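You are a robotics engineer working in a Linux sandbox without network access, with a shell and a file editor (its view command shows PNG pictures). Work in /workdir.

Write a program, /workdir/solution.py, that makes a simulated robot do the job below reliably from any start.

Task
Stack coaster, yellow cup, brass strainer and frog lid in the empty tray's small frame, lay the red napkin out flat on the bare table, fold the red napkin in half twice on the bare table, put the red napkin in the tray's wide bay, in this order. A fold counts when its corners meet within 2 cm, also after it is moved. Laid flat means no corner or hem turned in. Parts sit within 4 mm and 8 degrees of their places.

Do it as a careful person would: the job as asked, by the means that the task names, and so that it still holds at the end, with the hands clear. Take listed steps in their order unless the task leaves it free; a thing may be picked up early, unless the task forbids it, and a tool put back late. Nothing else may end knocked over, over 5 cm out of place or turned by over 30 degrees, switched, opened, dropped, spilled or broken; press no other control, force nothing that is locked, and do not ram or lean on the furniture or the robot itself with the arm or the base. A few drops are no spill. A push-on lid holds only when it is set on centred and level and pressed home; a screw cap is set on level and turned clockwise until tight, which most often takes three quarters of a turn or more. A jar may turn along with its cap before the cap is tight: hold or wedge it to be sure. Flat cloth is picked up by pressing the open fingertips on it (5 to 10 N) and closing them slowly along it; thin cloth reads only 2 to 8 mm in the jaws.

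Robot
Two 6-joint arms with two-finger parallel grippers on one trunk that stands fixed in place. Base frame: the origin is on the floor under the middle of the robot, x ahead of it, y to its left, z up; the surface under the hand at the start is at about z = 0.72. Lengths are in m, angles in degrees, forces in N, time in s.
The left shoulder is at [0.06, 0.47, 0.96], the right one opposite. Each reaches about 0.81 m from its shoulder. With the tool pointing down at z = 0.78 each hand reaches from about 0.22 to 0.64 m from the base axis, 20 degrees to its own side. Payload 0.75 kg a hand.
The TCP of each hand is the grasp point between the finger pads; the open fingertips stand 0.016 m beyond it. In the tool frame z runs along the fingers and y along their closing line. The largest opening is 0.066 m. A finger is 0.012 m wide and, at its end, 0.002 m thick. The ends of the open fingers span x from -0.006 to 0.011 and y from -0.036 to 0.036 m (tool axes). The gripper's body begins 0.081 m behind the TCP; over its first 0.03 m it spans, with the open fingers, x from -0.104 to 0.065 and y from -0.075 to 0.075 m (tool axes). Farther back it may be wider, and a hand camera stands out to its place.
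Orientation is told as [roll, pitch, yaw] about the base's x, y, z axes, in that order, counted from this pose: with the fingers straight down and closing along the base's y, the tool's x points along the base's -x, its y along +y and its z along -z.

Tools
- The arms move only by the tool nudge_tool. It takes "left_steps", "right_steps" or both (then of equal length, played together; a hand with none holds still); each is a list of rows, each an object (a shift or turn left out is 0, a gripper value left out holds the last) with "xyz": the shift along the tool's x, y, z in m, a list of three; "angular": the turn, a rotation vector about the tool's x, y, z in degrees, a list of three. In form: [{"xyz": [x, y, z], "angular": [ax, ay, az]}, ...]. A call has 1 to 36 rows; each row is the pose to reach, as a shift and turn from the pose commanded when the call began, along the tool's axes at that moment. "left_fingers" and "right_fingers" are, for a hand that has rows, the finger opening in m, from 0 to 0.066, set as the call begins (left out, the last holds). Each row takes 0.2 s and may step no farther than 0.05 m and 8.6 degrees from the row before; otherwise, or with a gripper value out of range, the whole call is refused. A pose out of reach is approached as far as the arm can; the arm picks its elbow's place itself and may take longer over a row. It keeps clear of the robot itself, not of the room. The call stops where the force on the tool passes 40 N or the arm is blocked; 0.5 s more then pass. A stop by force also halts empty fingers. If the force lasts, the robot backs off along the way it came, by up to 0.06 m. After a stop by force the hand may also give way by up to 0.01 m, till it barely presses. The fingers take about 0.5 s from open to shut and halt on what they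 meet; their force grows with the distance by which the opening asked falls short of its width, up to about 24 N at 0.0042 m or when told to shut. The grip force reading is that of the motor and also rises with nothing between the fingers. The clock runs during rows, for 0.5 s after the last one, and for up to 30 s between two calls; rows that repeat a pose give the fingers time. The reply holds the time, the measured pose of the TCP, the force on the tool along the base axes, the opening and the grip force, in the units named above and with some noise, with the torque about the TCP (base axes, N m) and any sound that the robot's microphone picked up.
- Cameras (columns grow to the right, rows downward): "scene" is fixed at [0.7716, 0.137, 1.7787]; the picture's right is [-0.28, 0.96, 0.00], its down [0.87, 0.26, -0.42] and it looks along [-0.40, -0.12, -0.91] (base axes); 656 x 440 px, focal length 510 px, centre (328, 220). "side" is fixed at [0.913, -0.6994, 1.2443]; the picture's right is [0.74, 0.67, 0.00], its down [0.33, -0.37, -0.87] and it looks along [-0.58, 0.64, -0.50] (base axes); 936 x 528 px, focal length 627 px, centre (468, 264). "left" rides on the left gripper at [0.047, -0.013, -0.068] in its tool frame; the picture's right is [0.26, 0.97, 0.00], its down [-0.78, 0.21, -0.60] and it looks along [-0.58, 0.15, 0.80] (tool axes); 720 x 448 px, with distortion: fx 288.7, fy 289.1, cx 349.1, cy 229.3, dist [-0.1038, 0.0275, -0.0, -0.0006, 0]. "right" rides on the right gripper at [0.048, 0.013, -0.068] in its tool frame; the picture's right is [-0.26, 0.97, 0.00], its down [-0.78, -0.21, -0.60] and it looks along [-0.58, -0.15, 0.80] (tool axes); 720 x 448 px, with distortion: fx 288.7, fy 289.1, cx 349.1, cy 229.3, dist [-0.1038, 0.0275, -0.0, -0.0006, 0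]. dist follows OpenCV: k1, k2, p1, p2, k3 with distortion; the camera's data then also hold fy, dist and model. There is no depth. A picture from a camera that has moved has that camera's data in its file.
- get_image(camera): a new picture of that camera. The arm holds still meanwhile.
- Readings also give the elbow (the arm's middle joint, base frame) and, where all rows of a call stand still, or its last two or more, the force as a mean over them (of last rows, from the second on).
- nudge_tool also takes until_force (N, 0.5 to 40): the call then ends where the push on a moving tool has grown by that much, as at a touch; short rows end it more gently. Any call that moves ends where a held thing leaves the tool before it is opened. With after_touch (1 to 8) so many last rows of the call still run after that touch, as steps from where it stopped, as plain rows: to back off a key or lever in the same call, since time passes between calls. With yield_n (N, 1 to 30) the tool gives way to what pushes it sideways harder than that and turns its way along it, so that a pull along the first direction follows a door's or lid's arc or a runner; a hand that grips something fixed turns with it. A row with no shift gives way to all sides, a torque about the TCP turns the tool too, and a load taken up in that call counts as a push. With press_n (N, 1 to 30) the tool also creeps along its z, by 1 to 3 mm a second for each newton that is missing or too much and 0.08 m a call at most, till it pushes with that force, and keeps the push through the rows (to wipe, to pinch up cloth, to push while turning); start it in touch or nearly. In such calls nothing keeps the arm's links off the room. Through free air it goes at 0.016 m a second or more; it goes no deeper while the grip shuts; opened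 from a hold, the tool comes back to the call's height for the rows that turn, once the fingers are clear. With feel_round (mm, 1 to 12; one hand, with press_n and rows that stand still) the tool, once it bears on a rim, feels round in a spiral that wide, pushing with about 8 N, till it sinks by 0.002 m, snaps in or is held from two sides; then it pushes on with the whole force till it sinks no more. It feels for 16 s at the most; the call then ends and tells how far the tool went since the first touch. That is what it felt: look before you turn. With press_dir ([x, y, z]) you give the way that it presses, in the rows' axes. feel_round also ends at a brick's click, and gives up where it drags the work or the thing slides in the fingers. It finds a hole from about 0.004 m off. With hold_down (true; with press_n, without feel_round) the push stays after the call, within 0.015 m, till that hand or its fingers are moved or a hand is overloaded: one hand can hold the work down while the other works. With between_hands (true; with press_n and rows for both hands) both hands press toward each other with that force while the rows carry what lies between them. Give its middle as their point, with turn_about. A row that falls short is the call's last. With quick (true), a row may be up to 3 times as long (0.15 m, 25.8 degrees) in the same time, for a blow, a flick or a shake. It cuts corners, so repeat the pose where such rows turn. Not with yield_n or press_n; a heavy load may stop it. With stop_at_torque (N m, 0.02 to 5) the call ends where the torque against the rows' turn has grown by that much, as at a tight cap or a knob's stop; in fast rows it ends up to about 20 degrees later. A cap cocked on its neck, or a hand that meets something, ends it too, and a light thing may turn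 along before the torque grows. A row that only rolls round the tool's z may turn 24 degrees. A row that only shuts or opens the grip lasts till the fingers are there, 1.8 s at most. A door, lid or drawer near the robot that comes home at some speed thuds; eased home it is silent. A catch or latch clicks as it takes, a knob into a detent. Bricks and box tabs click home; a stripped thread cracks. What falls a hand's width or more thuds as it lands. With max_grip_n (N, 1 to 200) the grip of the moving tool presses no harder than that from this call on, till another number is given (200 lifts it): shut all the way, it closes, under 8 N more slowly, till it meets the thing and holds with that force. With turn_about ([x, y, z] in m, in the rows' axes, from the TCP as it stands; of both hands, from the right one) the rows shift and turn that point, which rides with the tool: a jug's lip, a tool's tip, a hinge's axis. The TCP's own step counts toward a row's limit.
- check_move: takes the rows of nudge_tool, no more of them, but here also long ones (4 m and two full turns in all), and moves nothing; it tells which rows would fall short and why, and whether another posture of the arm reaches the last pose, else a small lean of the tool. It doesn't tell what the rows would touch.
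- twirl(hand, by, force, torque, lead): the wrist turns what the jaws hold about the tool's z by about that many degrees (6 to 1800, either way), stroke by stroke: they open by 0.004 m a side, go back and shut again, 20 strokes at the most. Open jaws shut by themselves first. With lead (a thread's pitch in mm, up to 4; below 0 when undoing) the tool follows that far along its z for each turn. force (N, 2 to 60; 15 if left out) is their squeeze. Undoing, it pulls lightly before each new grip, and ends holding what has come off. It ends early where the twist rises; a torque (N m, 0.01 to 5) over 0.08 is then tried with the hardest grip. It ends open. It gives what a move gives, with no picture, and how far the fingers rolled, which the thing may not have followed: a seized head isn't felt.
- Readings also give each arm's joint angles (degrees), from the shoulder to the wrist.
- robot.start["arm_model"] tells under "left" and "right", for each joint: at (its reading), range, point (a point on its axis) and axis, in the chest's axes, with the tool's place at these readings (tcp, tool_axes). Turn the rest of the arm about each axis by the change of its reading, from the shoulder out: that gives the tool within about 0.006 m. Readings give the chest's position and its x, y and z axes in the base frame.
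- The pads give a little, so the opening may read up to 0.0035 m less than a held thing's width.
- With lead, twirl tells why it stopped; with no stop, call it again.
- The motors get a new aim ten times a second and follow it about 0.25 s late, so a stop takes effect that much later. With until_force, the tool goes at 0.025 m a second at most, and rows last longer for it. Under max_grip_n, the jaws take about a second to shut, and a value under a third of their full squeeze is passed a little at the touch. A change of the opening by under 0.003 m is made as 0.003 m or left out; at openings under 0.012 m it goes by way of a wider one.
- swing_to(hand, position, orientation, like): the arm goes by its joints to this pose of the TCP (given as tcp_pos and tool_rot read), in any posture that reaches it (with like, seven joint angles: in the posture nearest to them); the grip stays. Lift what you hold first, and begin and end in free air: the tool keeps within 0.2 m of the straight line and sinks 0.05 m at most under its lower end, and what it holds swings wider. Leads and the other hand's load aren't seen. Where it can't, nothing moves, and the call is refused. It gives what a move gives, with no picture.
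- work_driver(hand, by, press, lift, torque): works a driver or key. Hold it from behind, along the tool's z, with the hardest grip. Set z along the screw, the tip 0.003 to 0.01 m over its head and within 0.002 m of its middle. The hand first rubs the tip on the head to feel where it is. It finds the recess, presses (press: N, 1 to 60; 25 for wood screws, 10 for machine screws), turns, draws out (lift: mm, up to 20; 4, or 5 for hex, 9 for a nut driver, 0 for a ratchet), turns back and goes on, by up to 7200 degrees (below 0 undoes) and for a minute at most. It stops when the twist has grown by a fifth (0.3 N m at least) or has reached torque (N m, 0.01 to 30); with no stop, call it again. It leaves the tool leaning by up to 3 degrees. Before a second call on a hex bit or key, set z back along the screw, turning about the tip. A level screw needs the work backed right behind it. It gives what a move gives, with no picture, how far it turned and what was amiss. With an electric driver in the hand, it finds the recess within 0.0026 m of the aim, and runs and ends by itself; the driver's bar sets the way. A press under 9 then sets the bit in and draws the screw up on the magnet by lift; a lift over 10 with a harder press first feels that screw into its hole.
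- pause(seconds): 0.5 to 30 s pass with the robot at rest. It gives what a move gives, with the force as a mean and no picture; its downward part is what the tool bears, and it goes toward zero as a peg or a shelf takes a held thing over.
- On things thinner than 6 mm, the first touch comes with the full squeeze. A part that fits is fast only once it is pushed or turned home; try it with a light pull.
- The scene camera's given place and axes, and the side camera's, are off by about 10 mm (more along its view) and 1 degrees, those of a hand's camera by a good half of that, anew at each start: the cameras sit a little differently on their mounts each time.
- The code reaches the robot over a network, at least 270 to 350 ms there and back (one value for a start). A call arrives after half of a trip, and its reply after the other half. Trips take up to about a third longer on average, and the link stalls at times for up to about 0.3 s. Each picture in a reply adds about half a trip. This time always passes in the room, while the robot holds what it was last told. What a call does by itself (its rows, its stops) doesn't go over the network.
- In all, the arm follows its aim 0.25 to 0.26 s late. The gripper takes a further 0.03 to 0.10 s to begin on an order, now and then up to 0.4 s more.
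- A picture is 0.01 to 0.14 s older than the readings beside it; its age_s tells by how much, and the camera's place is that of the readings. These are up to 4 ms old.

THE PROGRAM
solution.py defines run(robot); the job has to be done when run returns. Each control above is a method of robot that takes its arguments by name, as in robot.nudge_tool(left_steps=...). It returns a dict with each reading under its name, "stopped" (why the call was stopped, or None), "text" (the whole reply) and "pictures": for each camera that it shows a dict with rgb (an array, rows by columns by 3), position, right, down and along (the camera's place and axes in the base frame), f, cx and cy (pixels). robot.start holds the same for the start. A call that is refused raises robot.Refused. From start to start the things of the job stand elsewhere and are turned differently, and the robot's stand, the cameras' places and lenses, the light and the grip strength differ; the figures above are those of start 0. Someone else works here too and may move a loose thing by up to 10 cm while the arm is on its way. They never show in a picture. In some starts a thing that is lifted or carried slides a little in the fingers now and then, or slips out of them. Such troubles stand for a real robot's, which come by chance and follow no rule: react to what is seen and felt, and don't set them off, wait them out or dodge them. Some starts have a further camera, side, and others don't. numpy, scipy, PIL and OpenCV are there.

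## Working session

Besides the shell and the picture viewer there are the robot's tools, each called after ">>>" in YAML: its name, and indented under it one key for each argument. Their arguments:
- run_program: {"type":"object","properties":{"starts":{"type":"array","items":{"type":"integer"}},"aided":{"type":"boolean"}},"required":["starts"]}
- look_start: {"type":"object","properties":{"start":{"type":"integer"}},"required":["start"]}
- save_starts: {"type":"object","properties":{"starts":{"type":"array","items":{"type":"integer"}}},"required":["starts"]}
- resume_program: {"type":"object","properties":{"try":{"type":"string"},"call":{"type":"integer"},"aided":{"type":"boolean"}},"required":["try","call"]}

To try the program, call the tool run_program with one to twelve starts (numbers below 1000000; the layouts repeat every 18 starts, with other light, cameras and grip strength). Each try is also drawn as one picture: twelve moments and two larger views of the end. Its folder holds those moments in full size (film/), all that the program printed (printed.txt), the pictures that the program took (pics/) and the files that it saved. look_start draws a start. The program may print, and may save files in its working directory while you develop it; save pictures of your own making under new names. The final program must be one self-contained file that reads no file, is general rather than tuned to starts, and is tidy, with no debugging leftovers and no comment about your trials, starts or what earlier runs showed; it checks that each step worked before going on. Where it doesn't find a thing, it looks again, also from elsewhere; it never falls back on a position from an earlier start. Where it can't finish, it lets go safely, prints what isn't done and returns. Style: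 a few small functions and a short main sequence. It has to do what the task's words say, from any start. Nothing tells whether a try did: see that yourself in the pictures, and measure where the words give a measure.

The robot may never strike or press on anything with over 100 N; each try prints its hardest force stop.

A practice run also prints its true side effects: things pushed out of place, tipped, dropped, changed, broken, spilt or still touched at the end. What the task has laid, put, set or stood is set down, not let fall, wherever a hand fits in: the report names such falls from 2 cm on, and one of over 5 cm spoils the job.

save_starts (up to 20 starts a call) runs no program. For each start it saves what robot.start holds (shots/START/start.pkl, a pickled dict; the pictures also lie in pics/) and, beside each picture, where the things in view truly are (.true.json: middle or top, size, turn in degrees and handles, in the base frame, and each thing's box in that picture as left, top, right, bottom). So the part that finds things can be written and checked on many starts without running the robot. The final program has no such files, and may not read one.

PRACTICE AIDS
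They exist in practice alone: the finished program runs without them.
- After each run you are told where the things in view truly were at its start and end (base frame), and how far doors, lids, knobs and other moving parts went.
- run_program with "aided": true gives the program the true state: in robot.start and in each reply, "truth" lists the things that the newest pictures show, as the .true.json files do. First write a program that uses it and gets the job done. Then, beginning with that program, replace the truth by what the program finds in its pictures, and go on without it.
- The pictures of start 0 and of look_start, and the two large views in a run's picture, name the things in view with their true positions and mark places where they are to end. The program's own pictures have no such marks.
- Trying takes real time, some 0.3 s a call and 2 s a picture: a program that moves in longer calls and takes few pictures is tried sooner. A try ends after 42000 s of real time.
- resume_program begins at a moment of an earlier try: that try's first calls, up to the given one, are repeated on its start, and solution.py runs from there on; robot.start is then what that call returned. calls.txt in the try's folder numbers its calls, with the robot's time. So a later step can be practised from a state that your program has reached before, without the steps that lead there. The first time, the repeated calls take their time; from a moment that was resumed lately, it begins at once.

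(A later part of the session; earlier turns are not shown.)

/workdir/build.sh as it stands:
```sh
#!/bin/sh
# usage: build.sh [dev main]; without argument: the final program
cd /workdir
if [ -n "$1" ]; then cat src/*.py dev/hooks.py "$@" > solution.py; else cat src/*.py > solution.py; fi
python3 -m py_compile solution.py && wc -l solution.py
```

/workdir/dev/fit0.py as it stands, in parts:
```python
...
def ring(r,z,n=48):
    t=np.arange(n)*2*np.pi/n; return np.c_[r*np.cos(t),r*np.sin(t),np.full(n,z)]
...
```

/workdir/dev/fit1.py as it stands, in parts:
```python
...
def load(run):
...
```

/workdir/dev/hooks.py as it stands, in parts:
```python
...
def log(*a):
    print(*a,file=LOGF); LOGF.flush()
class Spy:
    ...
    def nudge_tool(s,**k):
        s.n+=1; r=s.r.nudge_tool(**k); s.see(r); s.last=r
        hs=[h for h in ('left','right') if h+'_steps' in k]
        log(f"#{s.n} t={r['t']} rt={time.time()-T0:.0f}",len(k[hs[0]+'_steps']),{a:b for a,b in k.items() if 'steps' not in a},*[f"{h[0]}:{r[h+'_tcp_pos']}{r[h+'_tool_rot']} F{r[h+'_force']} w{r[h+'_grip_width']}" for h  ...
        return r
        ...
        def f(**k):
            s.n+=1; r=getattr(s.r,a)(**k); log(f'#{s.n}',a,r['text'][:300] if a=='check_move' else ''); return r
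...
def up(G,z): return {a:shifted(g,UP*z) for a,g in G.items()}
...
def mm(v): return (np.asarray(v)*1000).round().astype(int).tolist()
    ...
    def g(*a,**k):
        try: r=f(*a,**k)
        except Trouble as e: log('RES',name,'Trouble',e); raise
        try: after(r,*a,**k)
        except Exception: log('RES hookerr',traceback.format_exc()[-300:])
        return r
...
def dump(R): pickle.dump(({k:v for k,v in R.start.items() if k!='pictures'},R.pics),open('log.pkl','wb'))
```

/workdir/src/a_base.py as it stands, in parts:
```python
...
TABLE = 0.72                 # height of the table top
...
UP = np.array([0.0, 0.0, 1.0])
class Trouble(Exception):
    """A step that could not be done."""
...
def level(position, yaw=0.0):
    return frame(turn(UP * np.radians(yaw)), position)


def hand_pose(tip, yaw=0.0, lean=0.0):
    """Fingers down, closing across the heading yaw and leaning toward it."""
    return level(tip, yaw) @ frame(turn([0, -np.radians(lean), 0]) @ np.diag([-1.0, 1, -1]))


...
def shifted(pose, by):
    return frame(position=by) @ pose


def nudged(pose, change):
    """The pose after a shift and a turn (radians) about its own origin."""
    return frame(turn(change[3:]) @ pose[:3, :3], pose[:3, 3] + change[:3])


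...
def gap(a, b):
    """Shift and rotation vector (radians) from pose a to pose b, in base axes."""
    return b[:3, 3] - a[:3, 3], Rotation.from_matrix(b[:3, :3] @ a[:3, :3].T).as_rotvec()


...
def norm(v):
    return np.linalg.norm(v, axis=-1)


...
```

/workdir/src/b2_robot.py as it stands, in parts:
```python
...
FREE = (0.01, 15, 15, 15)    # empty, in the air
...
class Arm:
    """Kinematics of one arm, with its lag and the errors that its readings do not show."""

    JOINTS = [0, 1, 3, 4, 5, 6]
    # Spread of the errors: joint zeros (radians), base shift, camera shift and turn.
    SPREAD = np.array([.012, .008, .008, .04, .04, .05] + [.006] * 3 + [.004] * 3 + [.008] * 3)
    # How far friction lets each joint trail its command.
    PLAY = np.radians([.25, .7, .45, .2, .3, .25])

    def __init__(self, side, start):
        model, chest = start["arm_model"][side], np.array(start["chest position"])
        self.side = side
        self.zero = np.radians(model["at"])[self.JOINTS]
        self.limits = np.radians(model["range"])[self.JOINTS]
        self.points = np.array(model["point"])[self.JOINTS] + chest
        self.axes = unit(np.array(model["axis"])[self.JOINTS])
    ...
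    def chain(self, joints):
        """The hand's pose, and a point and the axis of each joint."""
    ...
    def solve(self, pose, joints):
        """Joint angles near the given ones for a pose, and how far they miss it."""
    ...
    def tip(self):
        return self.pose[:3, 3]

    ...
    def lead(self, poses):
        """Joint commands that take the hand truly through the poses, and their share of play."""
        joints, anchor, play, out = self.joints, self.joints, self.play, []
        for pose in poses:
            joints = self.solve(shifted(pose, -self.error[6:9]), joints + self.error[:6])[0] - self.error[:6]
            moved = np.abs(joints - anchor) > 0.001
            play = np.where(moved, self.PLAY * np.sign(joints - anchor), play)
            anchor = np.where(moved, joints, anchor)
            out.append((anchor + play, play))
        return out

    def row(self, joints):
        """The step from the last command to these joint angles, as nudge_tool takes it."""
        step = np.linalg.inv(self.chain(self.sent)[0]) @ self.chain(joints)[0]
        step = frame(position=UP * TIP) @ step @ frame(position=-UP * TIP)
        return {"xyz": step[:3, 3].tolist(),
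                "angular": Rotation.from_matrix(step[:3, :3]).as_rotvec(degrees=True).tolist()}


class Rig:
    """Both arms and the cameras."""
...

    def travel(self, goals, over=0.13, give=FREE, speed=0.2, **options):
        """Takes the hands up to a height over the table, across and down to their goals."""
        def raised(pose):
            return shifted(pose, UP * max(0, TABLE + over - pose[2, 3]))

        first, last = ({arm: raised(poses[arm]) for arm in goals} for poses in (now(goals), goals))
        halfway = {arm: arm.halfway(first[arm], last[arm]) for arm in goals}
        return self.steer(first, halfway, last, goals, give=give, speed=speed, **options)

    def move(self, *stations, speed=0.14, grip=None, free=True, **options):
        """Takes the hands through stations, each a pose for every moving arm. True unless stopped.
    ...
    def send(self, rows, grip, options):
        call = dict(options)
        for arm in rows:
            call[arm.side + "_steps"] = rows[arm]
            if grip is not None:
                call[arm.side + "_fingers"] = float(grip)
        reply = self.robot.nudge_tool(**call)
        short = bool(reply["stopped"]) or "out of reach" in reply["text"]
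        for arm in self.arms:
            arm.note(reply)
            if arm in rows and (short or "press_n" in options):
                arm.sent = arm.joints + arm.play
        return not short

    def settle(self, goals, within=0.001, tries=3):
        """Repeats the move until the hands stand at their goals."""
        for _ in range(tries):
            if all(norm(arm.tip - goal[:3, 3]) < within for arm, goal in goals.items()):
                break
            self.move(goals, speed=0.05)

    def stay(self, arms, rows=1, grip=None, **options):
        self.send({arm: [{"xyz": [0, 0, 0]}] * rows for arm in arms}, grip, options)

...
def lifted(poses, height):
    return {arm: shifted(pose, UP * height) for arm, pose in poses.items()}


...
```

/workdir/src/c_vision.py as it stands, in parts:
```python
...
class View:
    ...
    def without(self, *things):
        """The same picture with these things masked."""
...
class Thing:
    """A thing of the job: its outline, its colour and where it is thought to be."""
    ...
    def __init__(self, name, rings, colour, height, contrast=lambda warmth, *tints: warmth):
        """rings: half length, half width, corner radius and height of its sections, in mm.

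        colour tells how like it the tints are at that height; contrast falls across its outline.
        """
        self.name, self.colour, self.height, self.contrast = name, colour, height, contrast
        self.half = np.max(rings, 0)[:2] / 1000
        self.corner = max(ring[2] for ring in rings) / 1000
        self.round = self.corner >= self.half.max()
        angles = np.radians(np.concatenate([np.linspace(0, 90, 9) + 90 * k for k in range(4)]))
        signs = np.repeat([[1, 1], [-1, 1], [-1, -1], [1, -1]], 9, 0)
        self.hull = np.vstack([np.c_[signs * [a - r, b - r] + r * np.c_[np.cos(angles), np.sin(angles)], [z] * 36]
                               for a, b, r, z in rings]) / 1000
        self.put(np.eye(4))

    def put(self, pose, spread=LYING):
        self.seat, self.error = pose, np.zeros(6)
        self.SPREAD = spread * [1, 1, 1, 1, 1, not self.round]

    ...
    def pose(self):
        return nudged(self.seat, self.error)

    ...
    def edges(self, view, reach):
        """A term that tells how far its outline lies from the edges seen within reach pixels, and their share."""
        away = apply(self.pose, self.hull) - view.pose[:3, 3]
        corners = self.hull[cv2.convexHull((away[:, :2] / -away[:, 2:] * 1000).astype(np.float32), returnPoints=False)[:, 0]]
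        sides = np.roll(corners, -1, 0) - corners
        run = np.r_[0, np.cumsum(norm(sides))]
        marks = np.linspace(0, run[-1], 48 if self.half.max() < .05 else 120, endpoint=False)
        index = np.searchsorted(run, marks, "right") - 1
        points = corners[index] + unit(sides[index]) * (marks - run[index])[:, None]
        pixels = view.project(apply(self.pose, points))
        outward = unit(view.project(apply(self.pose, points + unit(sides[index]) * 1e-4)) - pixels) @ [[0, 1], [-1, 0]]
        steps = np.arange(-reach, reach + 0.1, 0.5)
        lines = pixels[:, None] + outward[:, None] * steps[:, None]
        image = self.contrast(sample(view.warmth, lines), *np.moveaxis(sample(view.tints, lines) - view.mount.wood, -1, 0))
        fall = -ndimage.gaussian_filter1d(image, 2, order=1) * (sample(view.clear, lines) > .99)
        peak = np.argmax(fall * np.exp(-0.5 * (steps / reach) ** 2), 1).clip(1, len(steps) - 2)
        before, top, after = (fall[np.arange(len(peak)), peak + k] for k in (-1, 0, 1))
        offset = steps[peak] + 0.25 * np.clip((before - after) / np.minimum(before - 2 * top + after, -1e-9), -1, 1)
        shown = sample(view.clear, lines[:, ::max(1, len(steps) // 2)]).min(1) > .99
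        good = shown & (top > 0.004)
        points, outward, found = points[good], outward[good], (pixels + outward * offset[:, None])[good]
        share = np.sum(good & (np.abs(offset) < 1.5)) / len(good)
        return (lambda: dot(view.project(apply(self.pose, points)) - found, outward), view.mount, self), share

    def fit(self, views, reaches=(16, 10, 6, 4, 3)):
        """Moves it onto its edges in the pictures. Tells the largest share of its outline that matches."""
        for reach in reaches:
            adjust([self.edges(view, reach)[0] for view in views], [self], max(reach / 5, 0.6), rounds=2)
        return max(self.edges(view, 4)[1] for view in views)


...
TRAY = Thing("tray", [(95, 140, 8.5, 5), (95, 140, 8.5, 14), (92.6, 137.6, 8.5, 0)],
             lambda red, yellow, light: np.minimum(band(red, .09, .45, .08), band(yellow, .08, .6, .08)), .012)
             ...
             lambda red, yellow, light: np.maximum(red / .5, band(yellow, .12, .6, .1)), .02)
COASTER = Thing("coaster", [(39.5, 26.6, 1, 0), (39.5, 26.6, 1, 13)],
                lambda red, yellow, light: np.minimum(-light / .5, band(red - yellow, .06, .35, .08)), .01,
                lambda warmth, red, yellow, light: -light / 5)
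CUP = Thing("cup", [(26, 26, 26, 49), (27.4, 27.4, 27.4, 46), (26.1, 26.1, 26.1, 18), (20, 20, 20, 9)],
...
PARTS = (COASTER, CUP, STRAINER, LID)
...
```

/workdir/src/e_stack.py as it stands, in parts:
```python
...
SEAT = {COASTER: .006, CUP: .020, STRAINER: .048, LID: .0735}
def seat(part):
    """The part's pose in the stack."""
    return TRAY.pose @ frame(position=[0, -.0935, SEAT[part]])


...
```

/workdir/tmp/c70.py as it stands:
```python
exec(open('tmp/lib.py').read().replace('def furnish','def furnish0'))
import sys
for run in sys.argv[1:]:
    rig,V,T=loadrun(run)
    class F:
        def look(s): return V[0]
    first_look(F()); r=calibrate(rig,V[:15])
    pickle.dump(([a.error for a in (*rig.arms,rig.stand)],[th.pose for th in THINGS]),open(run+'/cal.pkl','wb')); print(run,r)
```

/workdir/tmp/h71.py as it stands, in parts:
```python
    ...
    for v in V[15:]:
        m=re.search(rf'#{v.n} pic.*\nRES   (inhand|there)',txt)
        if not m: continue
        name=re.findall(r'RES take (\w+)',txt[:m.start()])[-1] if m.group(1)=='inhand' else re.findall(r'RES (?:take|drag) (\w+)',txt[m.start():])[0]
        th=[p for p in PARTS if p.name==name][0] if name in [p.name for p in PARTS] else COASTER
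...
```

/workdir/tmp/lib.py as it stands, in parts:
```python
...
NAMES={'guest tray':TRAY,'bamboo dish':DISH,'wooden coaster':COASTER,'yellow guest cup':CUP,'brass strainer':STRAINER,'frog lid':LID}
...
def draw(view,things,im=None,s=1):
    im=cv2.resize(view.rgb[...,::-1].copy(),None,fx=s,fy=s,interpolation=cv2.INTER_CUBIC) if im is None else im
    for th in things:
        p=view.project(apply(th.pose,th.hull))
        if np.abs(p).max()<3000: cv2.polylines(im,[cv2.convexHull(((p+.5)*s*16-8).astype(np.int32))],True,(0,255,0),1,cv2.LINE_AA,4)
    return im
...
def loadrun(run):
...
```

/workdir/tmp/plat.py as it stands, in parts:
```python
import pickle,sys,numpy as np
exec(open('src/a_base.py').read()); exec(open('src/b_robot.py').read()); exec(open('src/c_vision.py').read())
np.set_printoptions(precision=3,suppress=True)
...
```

View /workdir/tmp/v.png

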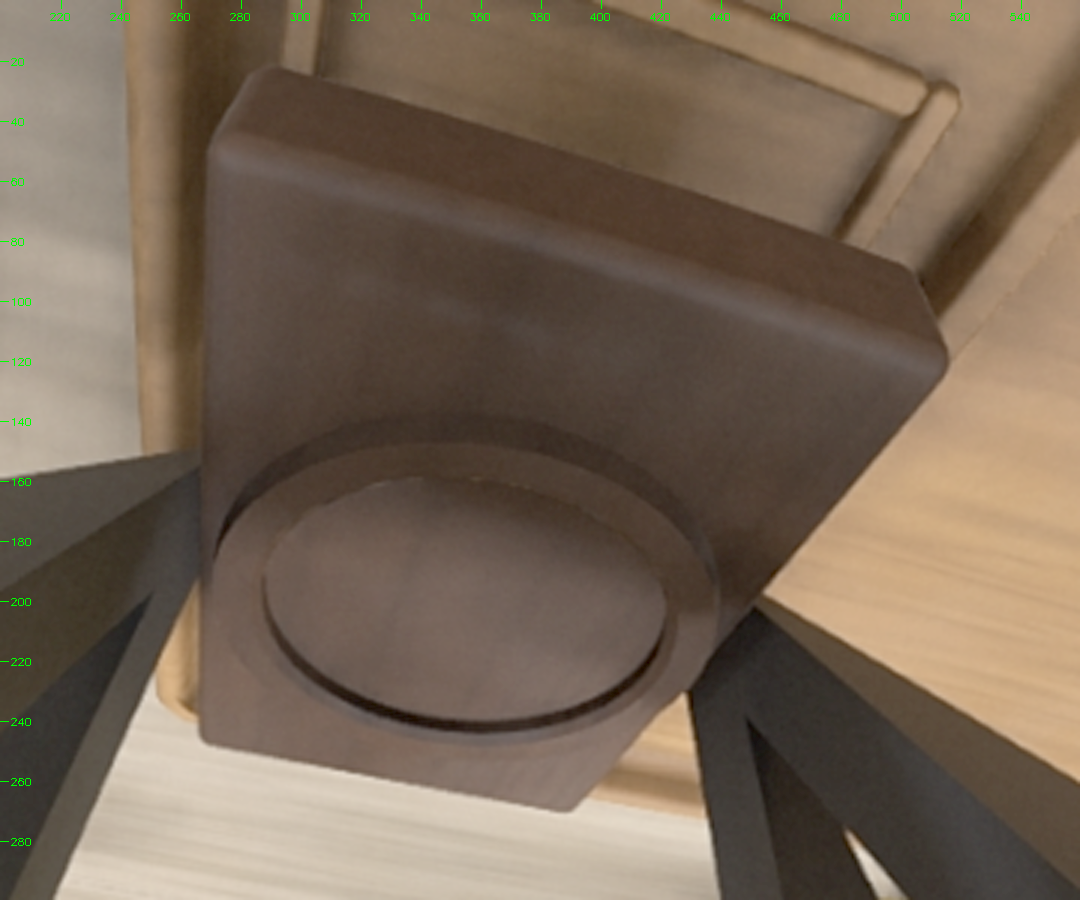

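```bash
cd /workdir && for s in 12 2; do grep -B14 -m1 'RES set False' runs/070_start$s/dev.txt | cut -c1-250; echo; done; tail -22 runs/070_start4/dev.txt | cut -c1-250;  python3 - <<'E'
import pickle
for s in (12,2):
  start,P=pickle.load(open(f'/workdir/runs/070_start{s}/log.pkl','rb'))
  print([(p[0],t['centre'],t['yaw']) for p in P[14:21] for t in p[4] if t['name']=='wooden coaster'])
E
```

```text
   miss l [-0.9 -4.9 -1.3]
#30 t=68.0 rt=70 1 {} l:[0.6393, 0.3477, 0.7433][-0.6, 29.3, -129.1] F[1.4, 0.4, 2.4] w0.0661  
   miss l [ 1.6  2.7 -1.1]
#31 t=69.1 rt=71 1 {} l:[0.635, 0.3432, 0.7423][-1.9, 29.7, -130.9] F[13.6, -5.6, -4.8] w0.0661  
   miss l [-2.8 -1.7 -2.1]
#32 t=70.3 rt=72 1 {} l:[0.6408, 0.3476, 0.7462][-0.4, 29.2, -128.8] F[-0.6, -0.7, -3.7] w0.0661  
   miss l [3.  2.6 1.9]
#33 t=72.3 rt=73 1 {'max_grip_n': 15, 'left_fingers': 0.0} l:[0.6431, 0.3467, 0.7478][0.3, 29.4, -128.5] F[-0.5, 0.3, -0.2] w0.0531  ['left_mean force: [3.49, -1.62, -1.32]', 'right_mean force: [1.37, 2.82, -0.39]']
#34 t=73.6 rt=77 2 {} l:[0.6399, 0.3482, 0.7602][-0.7, 29.3, -129.2] F[14.4, -4.9, -7.2] w0.0531  
   miss l [-3.4  1.7 -7.6]
RES take coaster True l -131 -30 0.0531 34
   ease 0.1 ['hd-10 t30>168']
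#35 t=76.3 rt=81 32 {} l:[0.6277, 0.34, 0.7892][0.2, 29.8, -117.8] F[3.6, -1.3, 0.1] w0.0247 stopped in row 5 (left hand): the held thing left the tool; the commanded pose is now the measured one ['stopped in row 5 (left hand): the held thing left th
   miss l [153.6  12.5   7.1]
RES set False -1 [155.8, 18.3, -6.0]

   miss l [0.8 0.1 0.7]
#37 t=81.6 rt=90 1 {} l:[0.6544, 0.2729, 0.7411][2.0, -23.9, -42.2] F[-11.0, 2.4, 3.3] w0.0659  
   miss l [-0.5 -0.3 -1.1]
#38 t=82.7 rt=91 1 {} l:[0.6555, 0.2743, 0.7411][2.2, -23.9, -41.5] F[11.2, -2.9, -4.6] w0.0659  
   miss l [ 0.7  1.3 -1.2]
#39 t=83.8 rt=92 1 {} l:[0.6523, 0.2733, 0.7389][1.6, -23.6, -41.9] F[13.9, -4.5, -5.3] w0.0659  
   miss l [-2.7  0.1 -3.4]
#40 t=85.5 rt=93 1 {'max_grip_n': 15, 'left_fingers': 0.0} l:[0.6518, 0.2741, 0.7388][1.4, -23.6, -41.8] F[10.0, -3.2, -0.2] w0.0532  ['left_mean force: [10.21, -3.14, -2.33]', 'right_mean force: [1.55, 3.3, -0.87]']
#41 t=86.8 rt=96 2 {} l:[0.65, 0.2749, 0.755][1.2, -23.5, -41.6] F[13.2, -3.3, -6.3] w0.0541  
   miss l [-1.9  0.7 -3.8]
RES take coaster True l -38 25 0.0541 41
   ease 0.2 ['hd-180 t25>179']
#42 t=88.1 rt=99 36 {} l:[0.649, 0.2762, 0.7548][1.2, -22.9, -41.5] F[3.2, -0.7, -0.6] w0.015 stopped in row 1 (left hand): the held thing left the tool; the commanded pose is now the measured one ['stopped in row 1 (left hand): the held thing left t
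   miss l [168.1  -2.4 -18.1]
RES set False -180 [172.9, -2.5, -6.0]

   ease 0.0 ['hd-0 t5>-0']
#51 t=115.1 rt=124 4 {'left_fingers': 0.066} l:[0.3569, 0.2178, 0.8519][-3.5, -5.8, 5.1] F[1.2, -1.3, 3.3] w0.066  
   miss l [2.4 0.5 2.9]
#52 pic {'camera': 'left'}
RES   there True 0.5 [-10.3, -9.4, -4.6]
   ease 0.0 ['hd-0 t5>-0']
#53 t=117.2 rt=126 4 {'left_fingers': 0.066} l:[0.3808, 0.2167, 0.7794][-3.4, -5.8, 5.2] F[-6.3, 3.8, 3.4] w0.066  
   miss l [ 0.6  0.6 -0.9]
#54 pic {'camera': 'left'}
RES   there True 0.52 [-10.4, -8.1, -4.6]
#55 t=119.1 rt=128 3 {} l:[0.3785, 0.2157, 0.761][-3.3, -6.3, 4.8] F[-4.0, 2.8, 27.2] w0.066  
   miss l [-1.4 -1.7  7.8]
#56 t=120.6 rt=129 2 {} l:[0.3839, 0.2124, 0.7621][-3.9, -7.0, 5.7] F[0.7, -1.7, 3.4] w0.066 stopped in row 2 (left hand): the force on the tool passed its limit at 63 N (the readings are from after the stop); the commanded pose is now the measured o
   miss l [ 4.2 -5.2 11.8]
#57 t=121.8 rt=130 2 {} l:[0.3848, 0.2127, 0.762][-4.4, -6.9, 5.7] F[-3.7, 0.3, 22.6] w0.066  
   miss l [ 4.9 -5.2 11.6]
#58 t=123.0 rt=132 2 {} l:[0.3847, 0.2126, 0.7615][-4.2, -7.1, 5.4] F[-6.2, 1.0, 36.4] w0.066  
   miss l [ 4.9 -5.2 11.1]
#59 t=124.2 rt=133 1 {'max_grip_n': 15, 'left_fingers': 0.0} l:[0.3848, 0.2132, 0.7625][-4.2, -7.2, 4.9] F[1.7, -1.3, 2.5] w0.0627 stopped in row 1 (left hand): the force on the tool passed its limit at 51 N (the readings are from after the stop); th
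#60 t=125.7 rt=134 1 {'left_fingers': 0.066} l:[0.3851, 0.2125, 0.7626][-4.2, -7.4, 4.8] F[0.1, -1.0, 2.1] w0.0656  ['left_mean force: [0.31, -0.34, 2.09]', 'right_mean force: [0.29, 0.46, -0.37]']
RES take coaster False l 0 5 0.0656 60
   ease 0.0 ['hd-70 t0>0']
[(23, [0.642, 0.348, 0.728], 148.0), (26, [0.642, 0.348, 0.728], 148.0), (28, [0.642, 0.348, 0.728], 148.0), (37, [0.638, 0.353, 0.728], 129.0), (39, [0.638, 0.353, 0.728], 129.0), (41, [0.638, 0.353, 0.728], 129.0), (50, [0.483, 0.333, 0.761], 91.0)]
[(23, [0.743, 0.305, 0.728], 52.0), (25, [0.743, 0.305, 0.728], 52.0), (31, [0.658, 0.273, 0.728], 53.0), (33, [0.658, 0.273, 0.728], 53.0), (35, [0.658, 0.273, 0.728], 53.0), (44, [0.655, 0.274, 0.728], 53.0), (46, [0.655, 0.274, 0.728], 53.0)]
```

```bash
cd /workdir && python3 - <<'E'
s=open('src/c_vision.py').read()
s=s.replace('''COASTER = Thing("coaster", [(39.5, 26.6, 1, 0), (39.5, 26.6, 1, 13)],''','''COASTER = Thing("coaster", [(40 - inset, 27 - inset, 2.6 - inset, z) for inset, z in
                            ((2.5, 0), (.7, .7), (0, 2.5), (0, 11.5), (.7, 13.3), (2.5, 14))] + [(24, 24, 24, 17)],''')
s=s.replace("lambda warmth, red, yellow, light: -light / 5)","lambda warmth, red, yellow, light: (red - yellow) / 2 - light / 40)")
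s=s.replace('''        self.corner = max(ring[2] for ring in rings) / 1000
''','''        self.corner = max(rings)[2] / 1000
''')
open('src/c_vision.py','w').write(s)
E
cat > dev/x9.py <<'E'
def run(robot):
    R=Spy(robot); rig=Rig(R); rng=np.random.default_rng(1); RES={}
    P0=Arm.PLAY.copy(); P1=np.radians([.15,.65,.42,.1,.12,.1])
    B={rig.left:hand_pose([.385,.2,.83],0,5),rig.right:hand_pose([.47,-.2,.83],30,25)}
    def lat(a,g): return norm((a.tip-g[:3,3])[:2])*1000
    for k in range(28):
        var='ABCD'[k%4]; Arm.PLAY=P1 if var!='D' else P1*[0,1,1,0,0,0]
        G={a:shifted(g,rng.uniform(-.02,.02,3)) for a,g in B.items()}
        rig.move({a:shifted(g,np.r_[rng.uniform(-.03,.03,2),.04]) for a,g in G.items()},lifted(G,.02),lifted(G,.006),speed=.1)
        L={a:[lat(a,G[a])] for a in G}
        for it in range(4):
            A=[a for a in G if lat(a,G[a])>.7]
            if not A: break
            if var in 'AD': rig.move({a:shifted(G[a],UP*(a.tip[2]-G[a][2,3]-.0005)) for a in A},speed=.05)
            else:
                rows={}
                for a in A:
                    d=(G[a][:3,3]-a.tip)*[1,1,0]; f=a.pose[:3,2]
                    if var=='B':
                        w=np.cross(f,d)/.216/max(f[2]**2,.5); P=nudged(a.pose,np.r_[np.cross(w,f*.216),w])
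                    else: P=shifted(a.pose,d)
                    q=a.sent+a.solve(P,a.joints)[0]-a.joints; rows[a]=[a.row(q)]; a.next=q
                rig.send(rows,None,{})
                for a in A: a.sent=a.next
            for a in A: L[a].append(lat(a,G[a]))
        rows={}
        for a in G:
            P=shifted(a.pose,UP*(G[a][2,3]-a.tip[2]))
            if var in 'BC':
                q=a.sent+a.solve(P,a.joints)[0]-a.joints; rows[a]=[a.row((q+a.sent)/2),a.row(q)]; a.next=q
        if rows:
            rig.send(rows,None,{})
            for a in G: a.sent=a.next
        else: rig.move(G,speed=.02)
        for a in G:
            log('RES',var,a.side[0],np.round(L[a],1),'final',round(lat(a,G[a]),1),'z',round((a.tip[2]-G[a][2,3])*1000,1))
            RES.setdefault(var+a.side[0],[]).append((L[a][0],len(L[a])-1,L[a][-1],lat(a,G[a]),(a.tip[2]-G[a][2,3])*1000))
    pickle.dump(RES,open('res.pkl','wb'))
E
./build.sh dev/x9.py
```

```text
1185 solution.py
```

>>> run_program:
  starts: [1,4]

```text
start 1: the program ran to its end; ended at 194 s after 149 calls; force stops 0; side effects: none; picture: runs/072_start1/film.png
truly, at the start (base frame, m): wooden coaster middle [0.575, 0.3, 0.728], turned -81.0 degrees; yellow guest cup middle [0.564, 0.192, 0.745], turned -87.0 degrees; brass strainer middle [0.48, 0.098, 0.736], turned -136.0 degrees; frog lid middle [0.374, 0.106, 0.737], turned -177.0 degrees; red napkin middle [0.407, -0.265, 0.738], its own corners [[0.317, -0.209, 0.749], [0.343, -0.345, 0.748], [0.499, -0.321, 0.725], [0.462, -0.175, 0.73]], 31% lying open; bare table top [0.493, 0.04, 0.72], turned -90.0 degrees; tray's wide bay top [0.385, 0.364, 0.726], turned -90.0 degrees; bamboo dish middle [0.41, -0.265, 0.731], turned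 -77.0 degrees; guest tray middle [0.385, 0.32, 0.728], turned -90.0 degrees; spare wooden slat middle [0.692, 0.385, 0.886], turned -90.0 degrees; white tea cup middle [0.702, 0.458, 0.872], turned 145.0 degrees
truly, at the end (base frame, m): wooden coaster middle [0.575, 0.3, 0.728], turned -81.0 degrees; yellow guest cup middle [0.564, 0.192, 0.745], turned -87.0 degrees; brass strainer middle [0.48, 0.098, 0.736], turned -136.0 degrees; frog lid middle [0.374, 0.106, 0.737], turned -177.0 degrees; red napkin middle [0.407, -0.265, 0.738], its own corners [[0.317, -0.209, 0.749], [0.343, -0.345, 0.748], [0.499, -0.321, 0.725], [0.462, -0.175, 0.73]], 31% lying open; bare table top [0.493, 0.04, 0.72], turned -90.0 degrees; tray's wide bay top [0.385, 0.364, 0.726], turned -90.0 degrees; bamboo dish middle [0.41, -0.265, 0.731], turned -77.0 degrees; guest tray middle [0.385, 0.32, 0.728], turned -90.0 degrees; tea serving jug middle [0.813, -0.269, 0.764], turned -130.0 degrees; box lid middle [0.62, -0.53, 0.806], turned -85.0 degrees; black tasting cup middle [0.824, -0.13, 0.756], turned 125.0 degrees; gift box middle [0.62, -0.53, 0.768], turned -85.0 degrees; moss-glazed tasting cup middle [0.799, -0.031, 0.754], turned 150.0 degrees; spare wooden slat middle [0.692, 0.385, 0.886], turned -90.0 degrees; wooden tea tray middle [0.815, 0.015, 0.73], turned -91.0 degrees

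start 4: the program ran to its end; ended at 180 s after 138 calls; force stops 0; side effects: none; picture: runs/072_start4/film.png
truly, at the start (base frame, m): wooden coaster middle [0.579, 0.25, 0.728], turned 118.0 degrees; yellow guest cup middle [0.596, 0.135, 0.745], turned -98.0 degrees; brass strainer middle [0.511, 0.093, 0.736], turned 33.0 degrees; frog lid middle [0.367, -0.012, 0.737], turned 26.0 degrees; red napkin middle [0.424, -0.329, 0.738], its own corners [[0.364, -0.242, 0.749], [0.333, -0.376, 0.748], [0.486, -0.417, 0.725], [0.511, -0.268, 0.73]], 31% lying open; bare table top [0.493, 0.04, 0.72], turned -90.0 degrees; tray's wide bay top [0.385, 0.364, 0.726], turned -90.0 degrees; guest tray middle [0.385, 0.32, 0.728], turned -90.0 degrees; bamboo dish middle [0.427, -0.33, 0.731], turned -101.0 degrees; spare wooden slat middle [0.692, 0.385, 0.886], turned -90.0 degrees; white tea cup middle [0.702, 0.458, 0.872], turned 145.0 degrees
truly, at the end (base frame, m): wooden coaster middle [0.579, 0.25, 0.728], turned 118.0 degrees; yellow guest cup middle [0.596, 0.135, 0.745], turned -98.0 degrees; brass strainer middle [0.511, 0.093, 0.736], turned 33.0 degrees; frog lid middle [0.367, -0.012, 0.737], turned 26.0 degrees; red napkin middle [0.424, -0.329, 0.738], its own corners [[0.364, -0.242, 0.749], [0.333, -0.376, 0.748], [0.486, -0.417, 0.725], [0.511, -0.268, 0.73]], 31% lying open; bare table top [0.493, 0.04, 0.72], turned -90.0 degrees; tray's wide bay top [0.385, 0.364, 0.726], turned -90.0 degrees; guest tray middle [0.385, 0.32, 0.728], turned -90.0 degrees; bamboo dish middle [0.427, -0.33, 0.731], turned -101.0 degrees; tea serving jug middle [0.813, -0.269, 0.764], turned -130.0 degrees; box lid middle [0.62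, -0.53, 0.806], turned -85.0 degrees; gift box middle [0.62, -0.53, 0.768], turned -85.0 degrees; black tasting cup middle [0.824, -0.13, 0.756], turned 125.0 degrees; spare wooden slat middle [0.692, 0.385, 0.886], turned -90.0 degrees; moss-glazed tasting cup middle [0.799, -0.031, 0.754], turned 150.0 degrees; wooden tea tray middle [0.815, 0.015, 0.73], turned -91.0 degrees
```

```bash
cd /workdir && python3 - <<'E'
import pickle,numpy as np
np.set_printoptions(precision=1,suppress=True)
R=[pickle.load(open(f'runs/072_start{s}/res.pkl','rb')) for s in (1,4)]
for k in R[0]:
    a=np.array(R[0][k]+R[1][k]); print(k,'mean',a.mean(0),'max',np.abs(a).max(0),'sdz',a[:,4].std().round(1))
E
grep -h 'RES [ABCD] l' runs/072_start1/dev.txt | sort
```

```text
Al mean [1.8 2.3 0.7 0.9 0.5] max [4.2 4.  1.8 2.7 2.1] sdz 0.8
Ar mean [ 2.2  2.9  0.7  0.9 -0. ] max [3.9 4.  1.1 2.2 2. ] sdz 0.7
Bl mean [1.2 1.9 0.6 0.9 1.1] max [2.7 4.  1.  1.7 2.5] sdz 0.9
Br mean [1.4 1.4 0.5 0.8 0.9] max [3.6 4.  1.  1.7 2.2] sdz 0.7
Cl mean [1.5 2.9 0.7 0.9 0.6] max [3.3 4.  1.5 1.8 1.9] sdz 0.9
Cr mean [1.7 2.6 0.8 0.8 0.4] max [4.  4.  1.8 1.6 2.1] sdz 0.7
Dl mean [1.6 2.4 0.8 0.9 0.4] max [2.5 4.  1.8 2.4 2.6] sdz 1.0
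Dr mean [2.4 2.6 0.8 1.2 0.7] max [4.2 4.  2.3 4.4 3. ] sdz 1.4
RES A l [0.9 1.4 1.2 1.2 1.2] final 0.4 z 0.3
RES A l [1.5 1.  0.9 0.4] final 1.3 z 0.2
RES A l [1.7 0.8 0.2] final 0.8 z 0.7
RES A l [1.7 0.9 0.4] final 0.5 z 1.6
RES A l [2.1 0.7 0.2] final 1.0 z -0.2
RES A l [2.3 0.5 1.  1.1] final 0.8 z 2.1
RES A l [4.2 0.6 0.2] final 1.0 z -0.0
RES B l [0.2 0.5] final 0.7 z 2.4
RES B l [0.6 0.2] final 0.5 z -0.0
RES B l [0.6] final 1.0 z 0.9
RES B l [0.8 0.7 0.5] final 0.5 z 0.8
RES B l [2.1 1.8 1.9 1.  0.9] final 0.9 z 0.6
RES B l [2.5 0.4] final 0.6 z 0.9
RES B l [2.7 3.2 0.7] final 1.5 z 0.4
RES C l [0.6 1.  1.2 1.5] final 1.8 z -0.5
RES C l [0.7 0.7 0.2] final 1.1 z 0.1
RES C l [1.  0.3] final 0.5 z 1.2
RES C l [1.1 1.5 1.6 1.3 0.7] final 1.3 z -1.1
RES C l [1.7 0.6 0.9] final 0.2 z 0.7
RES C l [2.2 1.7 1.8 1.2 0.7] final 0.8 z 1.8
RES C l [3.3 2.4 1.  1.2 1.3] final 1.6 z 0.8
RES D l [1.1 1.1 1.2 0.8 1.1] final 2.4 z 2.6
RES D l [1.2 0.4] final 1.1 z 0.5
RES D l [1.3 0.8 2.  1.4 1.8] final 1.1 z -0.8
RES D l [1.6 1.  0.7 0.8 1.5] final 0.9 z 1.2
RES D l [1.9 1.5 1.  2.1 1.1] final 1.0 z 0.0
RES D l [1.9 1.6 1.1 0.9 0.9] final 1.1 z 0.3
RES D l [2.2 0.7 0.8 0.2] final 0.6 z 0.6
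```

```bash
cd /workdir
grep -n "COASTER = \|def without\|self.corner" src/c_vision.py; ls runs | tail -3
```

```text
71:    def without(self, *things):
162:        self.corner = max(rings)[2] / 1000
163:        self.round = self.corner >= self.half.max()
197:            beyond = np.abs(offsets @ level([0, 0, 0], yaw)[:2, :2]) - self.half + self.corner
198:            out = norm(np.maximum(beyond, 0)) - self.corner
251:COASTER = Thing("coaster", [(40 - inset, 27 - inset, 2.6 - inset, z) for inset, z in
071_start4
072_start1
072_start4
```

```bash
cd /workdir && python3 - <<'E'
s=open('src/c_vision.py').read()
s=s.replace("share = np.sum(good & (np.abs(offset) < 1.5)) / len(good)","share = np.sum(good & (np.abs(offset) < 1.5)) / max(shown.sum(), 0.4 * len(good))")
s=s.replace("Tells the largest share of its outline that matches.","Tells the largest share of its visible outline that matches.")
open('src/c_vision.py','w').write(s)
s=open('src/b2_robot.py').read()
s=s.replace("PLAY = np.radians([.25, .7, .45, .2, .3, .25])","PLAY = np.radians([.15, .65, .42, .1, .12, .1])")
s=s.replace('''        joints, anchor, play, out = self.joints, self.joints, self.play, []
''','''        joints, anchor, play, last, out = self.joints, self.joints, self.play, self.sent, []
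''')
s=s.replace('''            out.append((anchor + play, play))
''','''            shift, spin = gap(self.chain(last)[0], self.chain(anchor + play)[0])
            last = last + (anchor + play - last) / max(1, norm(shift) / 0.045, norm(spin) / 0.135)
            out.append((last, play))
''')
s=s.replace('''        reply = self.robot.nudge_tool(**call)
''','''        try:
            reply = self.robot.nudge_tool(**call)
        except self.robot.Refused as refusal:
            raise Trouble(f"a move was refused ({refusal})")
''')
a=s.index("    def settle("); b=s.index("    def stay(")
s=s[:a]+'''    def lower(self, goals, hover=0.005, within=0.0012):
        """Stops over the goals to correct what it misses sideways, then goes down. False if held up."""
        def off(arm):
            return norm((arm.tip - goals[arm][:3, 3])[:2]) > within

        if not self.move(lifted(goals, hover), speed=0.045):
            return False
        for _ in range(4):
            if arms := list(filter(off, goals)):
                self.move({arm: shifted(goals[arm], UP * (arm.tip[2] - goals[arm][2, 3] - .0005)) for arm in arms})
        return self.move(goals, speed=0.02, free=False) and all(arm.tip[2] < goals[arm][2, 3] + .004 for arm in goals)

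'''+s[b:]
s=s.replace("def travel(self, goals, over=0.13, give=FREE, speed=0.2, **options):","def travel(self, goals, over=0.13, give=FREE, speed=0.17, **options):")
open('src/b2_robot.py','w').write(s)
E
(python3 tmp/c70.py runs/070_start0 runs/070_start1 & python3 tmp/c70.py runs/070_start2 runs/070_start12; wait)
cat > tmp/s70.py <<'E'
exec(open('tmp/lib.py').read().replace('def furnish','def furnish0'))
import re
np.set_printoptions(precision=1)
TN={v:k for k,v in NAMES.items()}
def tf(v,th): t=v.T[TN[th]]; return np.array([*t['centre'][:2],t['centre'][2]-t['size'][2]/2])
ims=[]; rng=np.random.default_rng(0); ALL={}
for run in sys.argv[1:]:
    rig,V,T=loadrun(run); E,P=pickle.load(open(run+'/cal.pkl','rb'))
    for a,e in zip((*rig.arms,rig.stand),E): a.error=e
    off=P[0][:3,3]-tf(V[0],TRAY); txt=open(run+'/dev.txt').read(); print(run,off*1000,[a.error[8]*1000 for a in rig.arms])
    for u,v in zip(V[14:],V[15:]):
        m=re.search(rf'#{v.n} pic.*\nRES seated',txt)
        if not m: continue
        name=re.findall(r'RES take (\w+)',txt[:m.start()])[-1]; th=[p for p in PARTS if p.name==name][0]
        TRAY.put(level((tf(v,TRAY)+off+rng.normal(0,.002,3))*[1,1,0]+[0,0,TABLE],v.T['guest tray']['yaw']+90),TRAY.LYING/4)
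        th.put(seat(th),th.LOOSE)
        s2=TRAY.fit([u.without(th),v.without(th)]); th.put(seat(th),th.LOOSE); s1=th.fit([u,v])
        d=(th.place-TRAY.place-tf(v,th)+tf(v,TRAY))*1000
        print(v.n,name,round(s1,2),round(s2,2),'relerr',d,'tray',(TRAY.place-tf(v,TRAY)-off)*1000,'part',th.error[:3]*1000,np.degrees(th.error[3:]),v.T[TN[th]]['tilt'],'h',round((tf(v,th)[2]-.72-SEAT[th])*1000,1))
        ALL.setdefault(name,[]).append(d); ims+=[draw(u,[TRAY,th]),draw(v,[TRAY,th])]
for k,d in ALL.items(): print(k,np.mean(d,0),np.std(d,0))
cv2.imwrite('tmp/v.png',np.vstack([np.hstack([ims[i],ims[j]]) for i,j in((-4,-3),(-2,-1))]))
E
python3 tmp/s70.py runs/070_start0 runs/070_start1 runs/070_start2 runs/070_start12
```

```text
runs/070_start0 0.7532014303388911
runs/070_start1 0.830042459212203
runs/070_start2 0.84486825762214
runs/070_start12 0.7875377823802934
runs/070_start0 [-4.5  3.3  0. ] [np.float64(-1.454574127045026), np.float64(-2.9069034773708626)]
50 coaster 0.92 1.0 relerr [ 0.  -0.1  1.2] tray [0.3 0.7 0. ] part [-1.3  0.4  0.7] [0.2 0.9 0.3] 0 h -0.5
76 coaster 0.77 1.0 relerr [-9.  -0.4  0.7] tray [-0.   0.6  0. ] part [-1.5  1.1  3.2] [ 0.5 -1.2  0.2] 3 h 2.5
100 coaster 0.54 1.0 relerr [-4.4 -0.6  0.7] tray [-0.3  0.8  0. ] part [ 0.3 -0.1  3.2] [-0.5 -2.2 -0.4] 3 h 2.5
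142 coaster 0.56 0.96 relerr [-21.5  -5.6  -8.9] tray [-0.4 -0.1  0. ] part [-1.3 -0.1 -5.4] [ 2.5  0.4 -0.1] 0 h 3.5
runs/070_start1 [3.5 5.  0. ] [np.float64(-2.8955361697527042), np.float64(-4.368286996986118)]
49 coaster 0.54 1.0 relerr [ 2.2  3.1 -3.2] tray [ 0.2 -0.3  0. ] part [-2.9 -1.4  0.3] [-0.1  0.6  0.3] 4 h 3.5
75 coaster 0.75 0.94 relerr [ 0.5 -0.5 -0.9] tray [-0.2 -0.4  0. ] part [-0.9  1.   1.6] [ 2.5 -0.8 -3.3] 3 h 2.5
100 coaster 0.92 0.92 relerr [-0.1  0.4  1.5] tray [-0.3  0.1  0. ] part [-0.6 -1.1  1. ] [-0.5 -0.8 -0.5] 0 h -0.5
123 coaster 0.9 0.94 relerr [0.9 0.3 1.3] tray [-0.6 -0.1  0. ] part [-1.5 -1.2  0.8] [-0.2  1.1  0.2] 0 h -0.5
149 coaster 0.48 0.95 relerr [-7.5  8.7 -6.7] tray [ 0.1 -0.8  0. ] part [-0.8  0.1 -3.2] [ 0.1 -1.8  0.2] 0 h 3.5
runs/070_start2 [ 5.  -3.2  0. ] [np.float64(-2.8866088808172563), np.float64(-7.393789335817522)]
70 coaster 1.0 0.98 relerr [-0.6 -0.1  0.5] tray [-0.  -0.3  0. ] part [-0.9  0.4 -0. ] [-0.3 -0.2  0.4] 0 h -0.5
96 coaster 0.73 0.98 relerr [-18.1   1.9  -2.4] tray [ 0.9 -0.7  0. ] part [-0.6 -0.6  0.1] [ 0.6 -6.1 -0.5] 3 h 2.5
122 coaster 0.67 1.0 relerr [-10.6   3.3  -0.1] tray [-0.4  0.1  0. ] part [0.5 0.5 2.4] [-1.1 -3.2 -0.9] 3 h 2.5
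runs/070_start12 [ 2.8 -5.4  0. ] [np.float64(-6.780334840495472), np.float64(-2.454786908143675)]
63 coaster 1.0 0.98 relerr [-2.5  0.1  2. ] tray [ 1.  -0.6  0. ] part [-1.3 -0.4  1.5] [1.  1.4 0.2] 0 h -0.5
88 coaster 0.73 0.96 relerr [-11.6   0.1   0.1] tray [0.3 0.3 0. ] part [-1.2 -0.4  2.6] [-1.7 -3.   0.8] 3 h 2.5
113 cup 0.79 0.98 relerr [-1.8 -1.7 -0.4] tray [0.3 0.5 0. ] part [-1.4 -0.2  3.6] [-1.  0.  0.] 6 h 4.0
139 cup 0.71 0.98 relerr [-0.2  0.2 -4.2] tray [0.  0.4 0. ] part [ 2.3 -0.3 -2.2] [ 0.8 -2.4  0. ] 3 h 2.0
165 cup 0.75 0.99 relerr [-2.5 -0.6 -0.8] tray [1.  0.1 0. ] part [-4.   0.9  1.2] [0.4 0.  0. ] 8 h 2.0
191 strainer 0.54 1.0 relerr [-5.6  0.7 -8.5] tray [1.  0.3 0. ] part [-5.1  0.2 -6.5] [-1.1 -2.1  0. ] 8 h 2.0
coaster [-5.9  0.8 -1. ] [7.2 3.  3.1]
cup [-1.5 -0.7 -1.8] [1.  0.8 1.7]
strainer [-5.6  0.7 -8.5] [0. 0. 0.]
```

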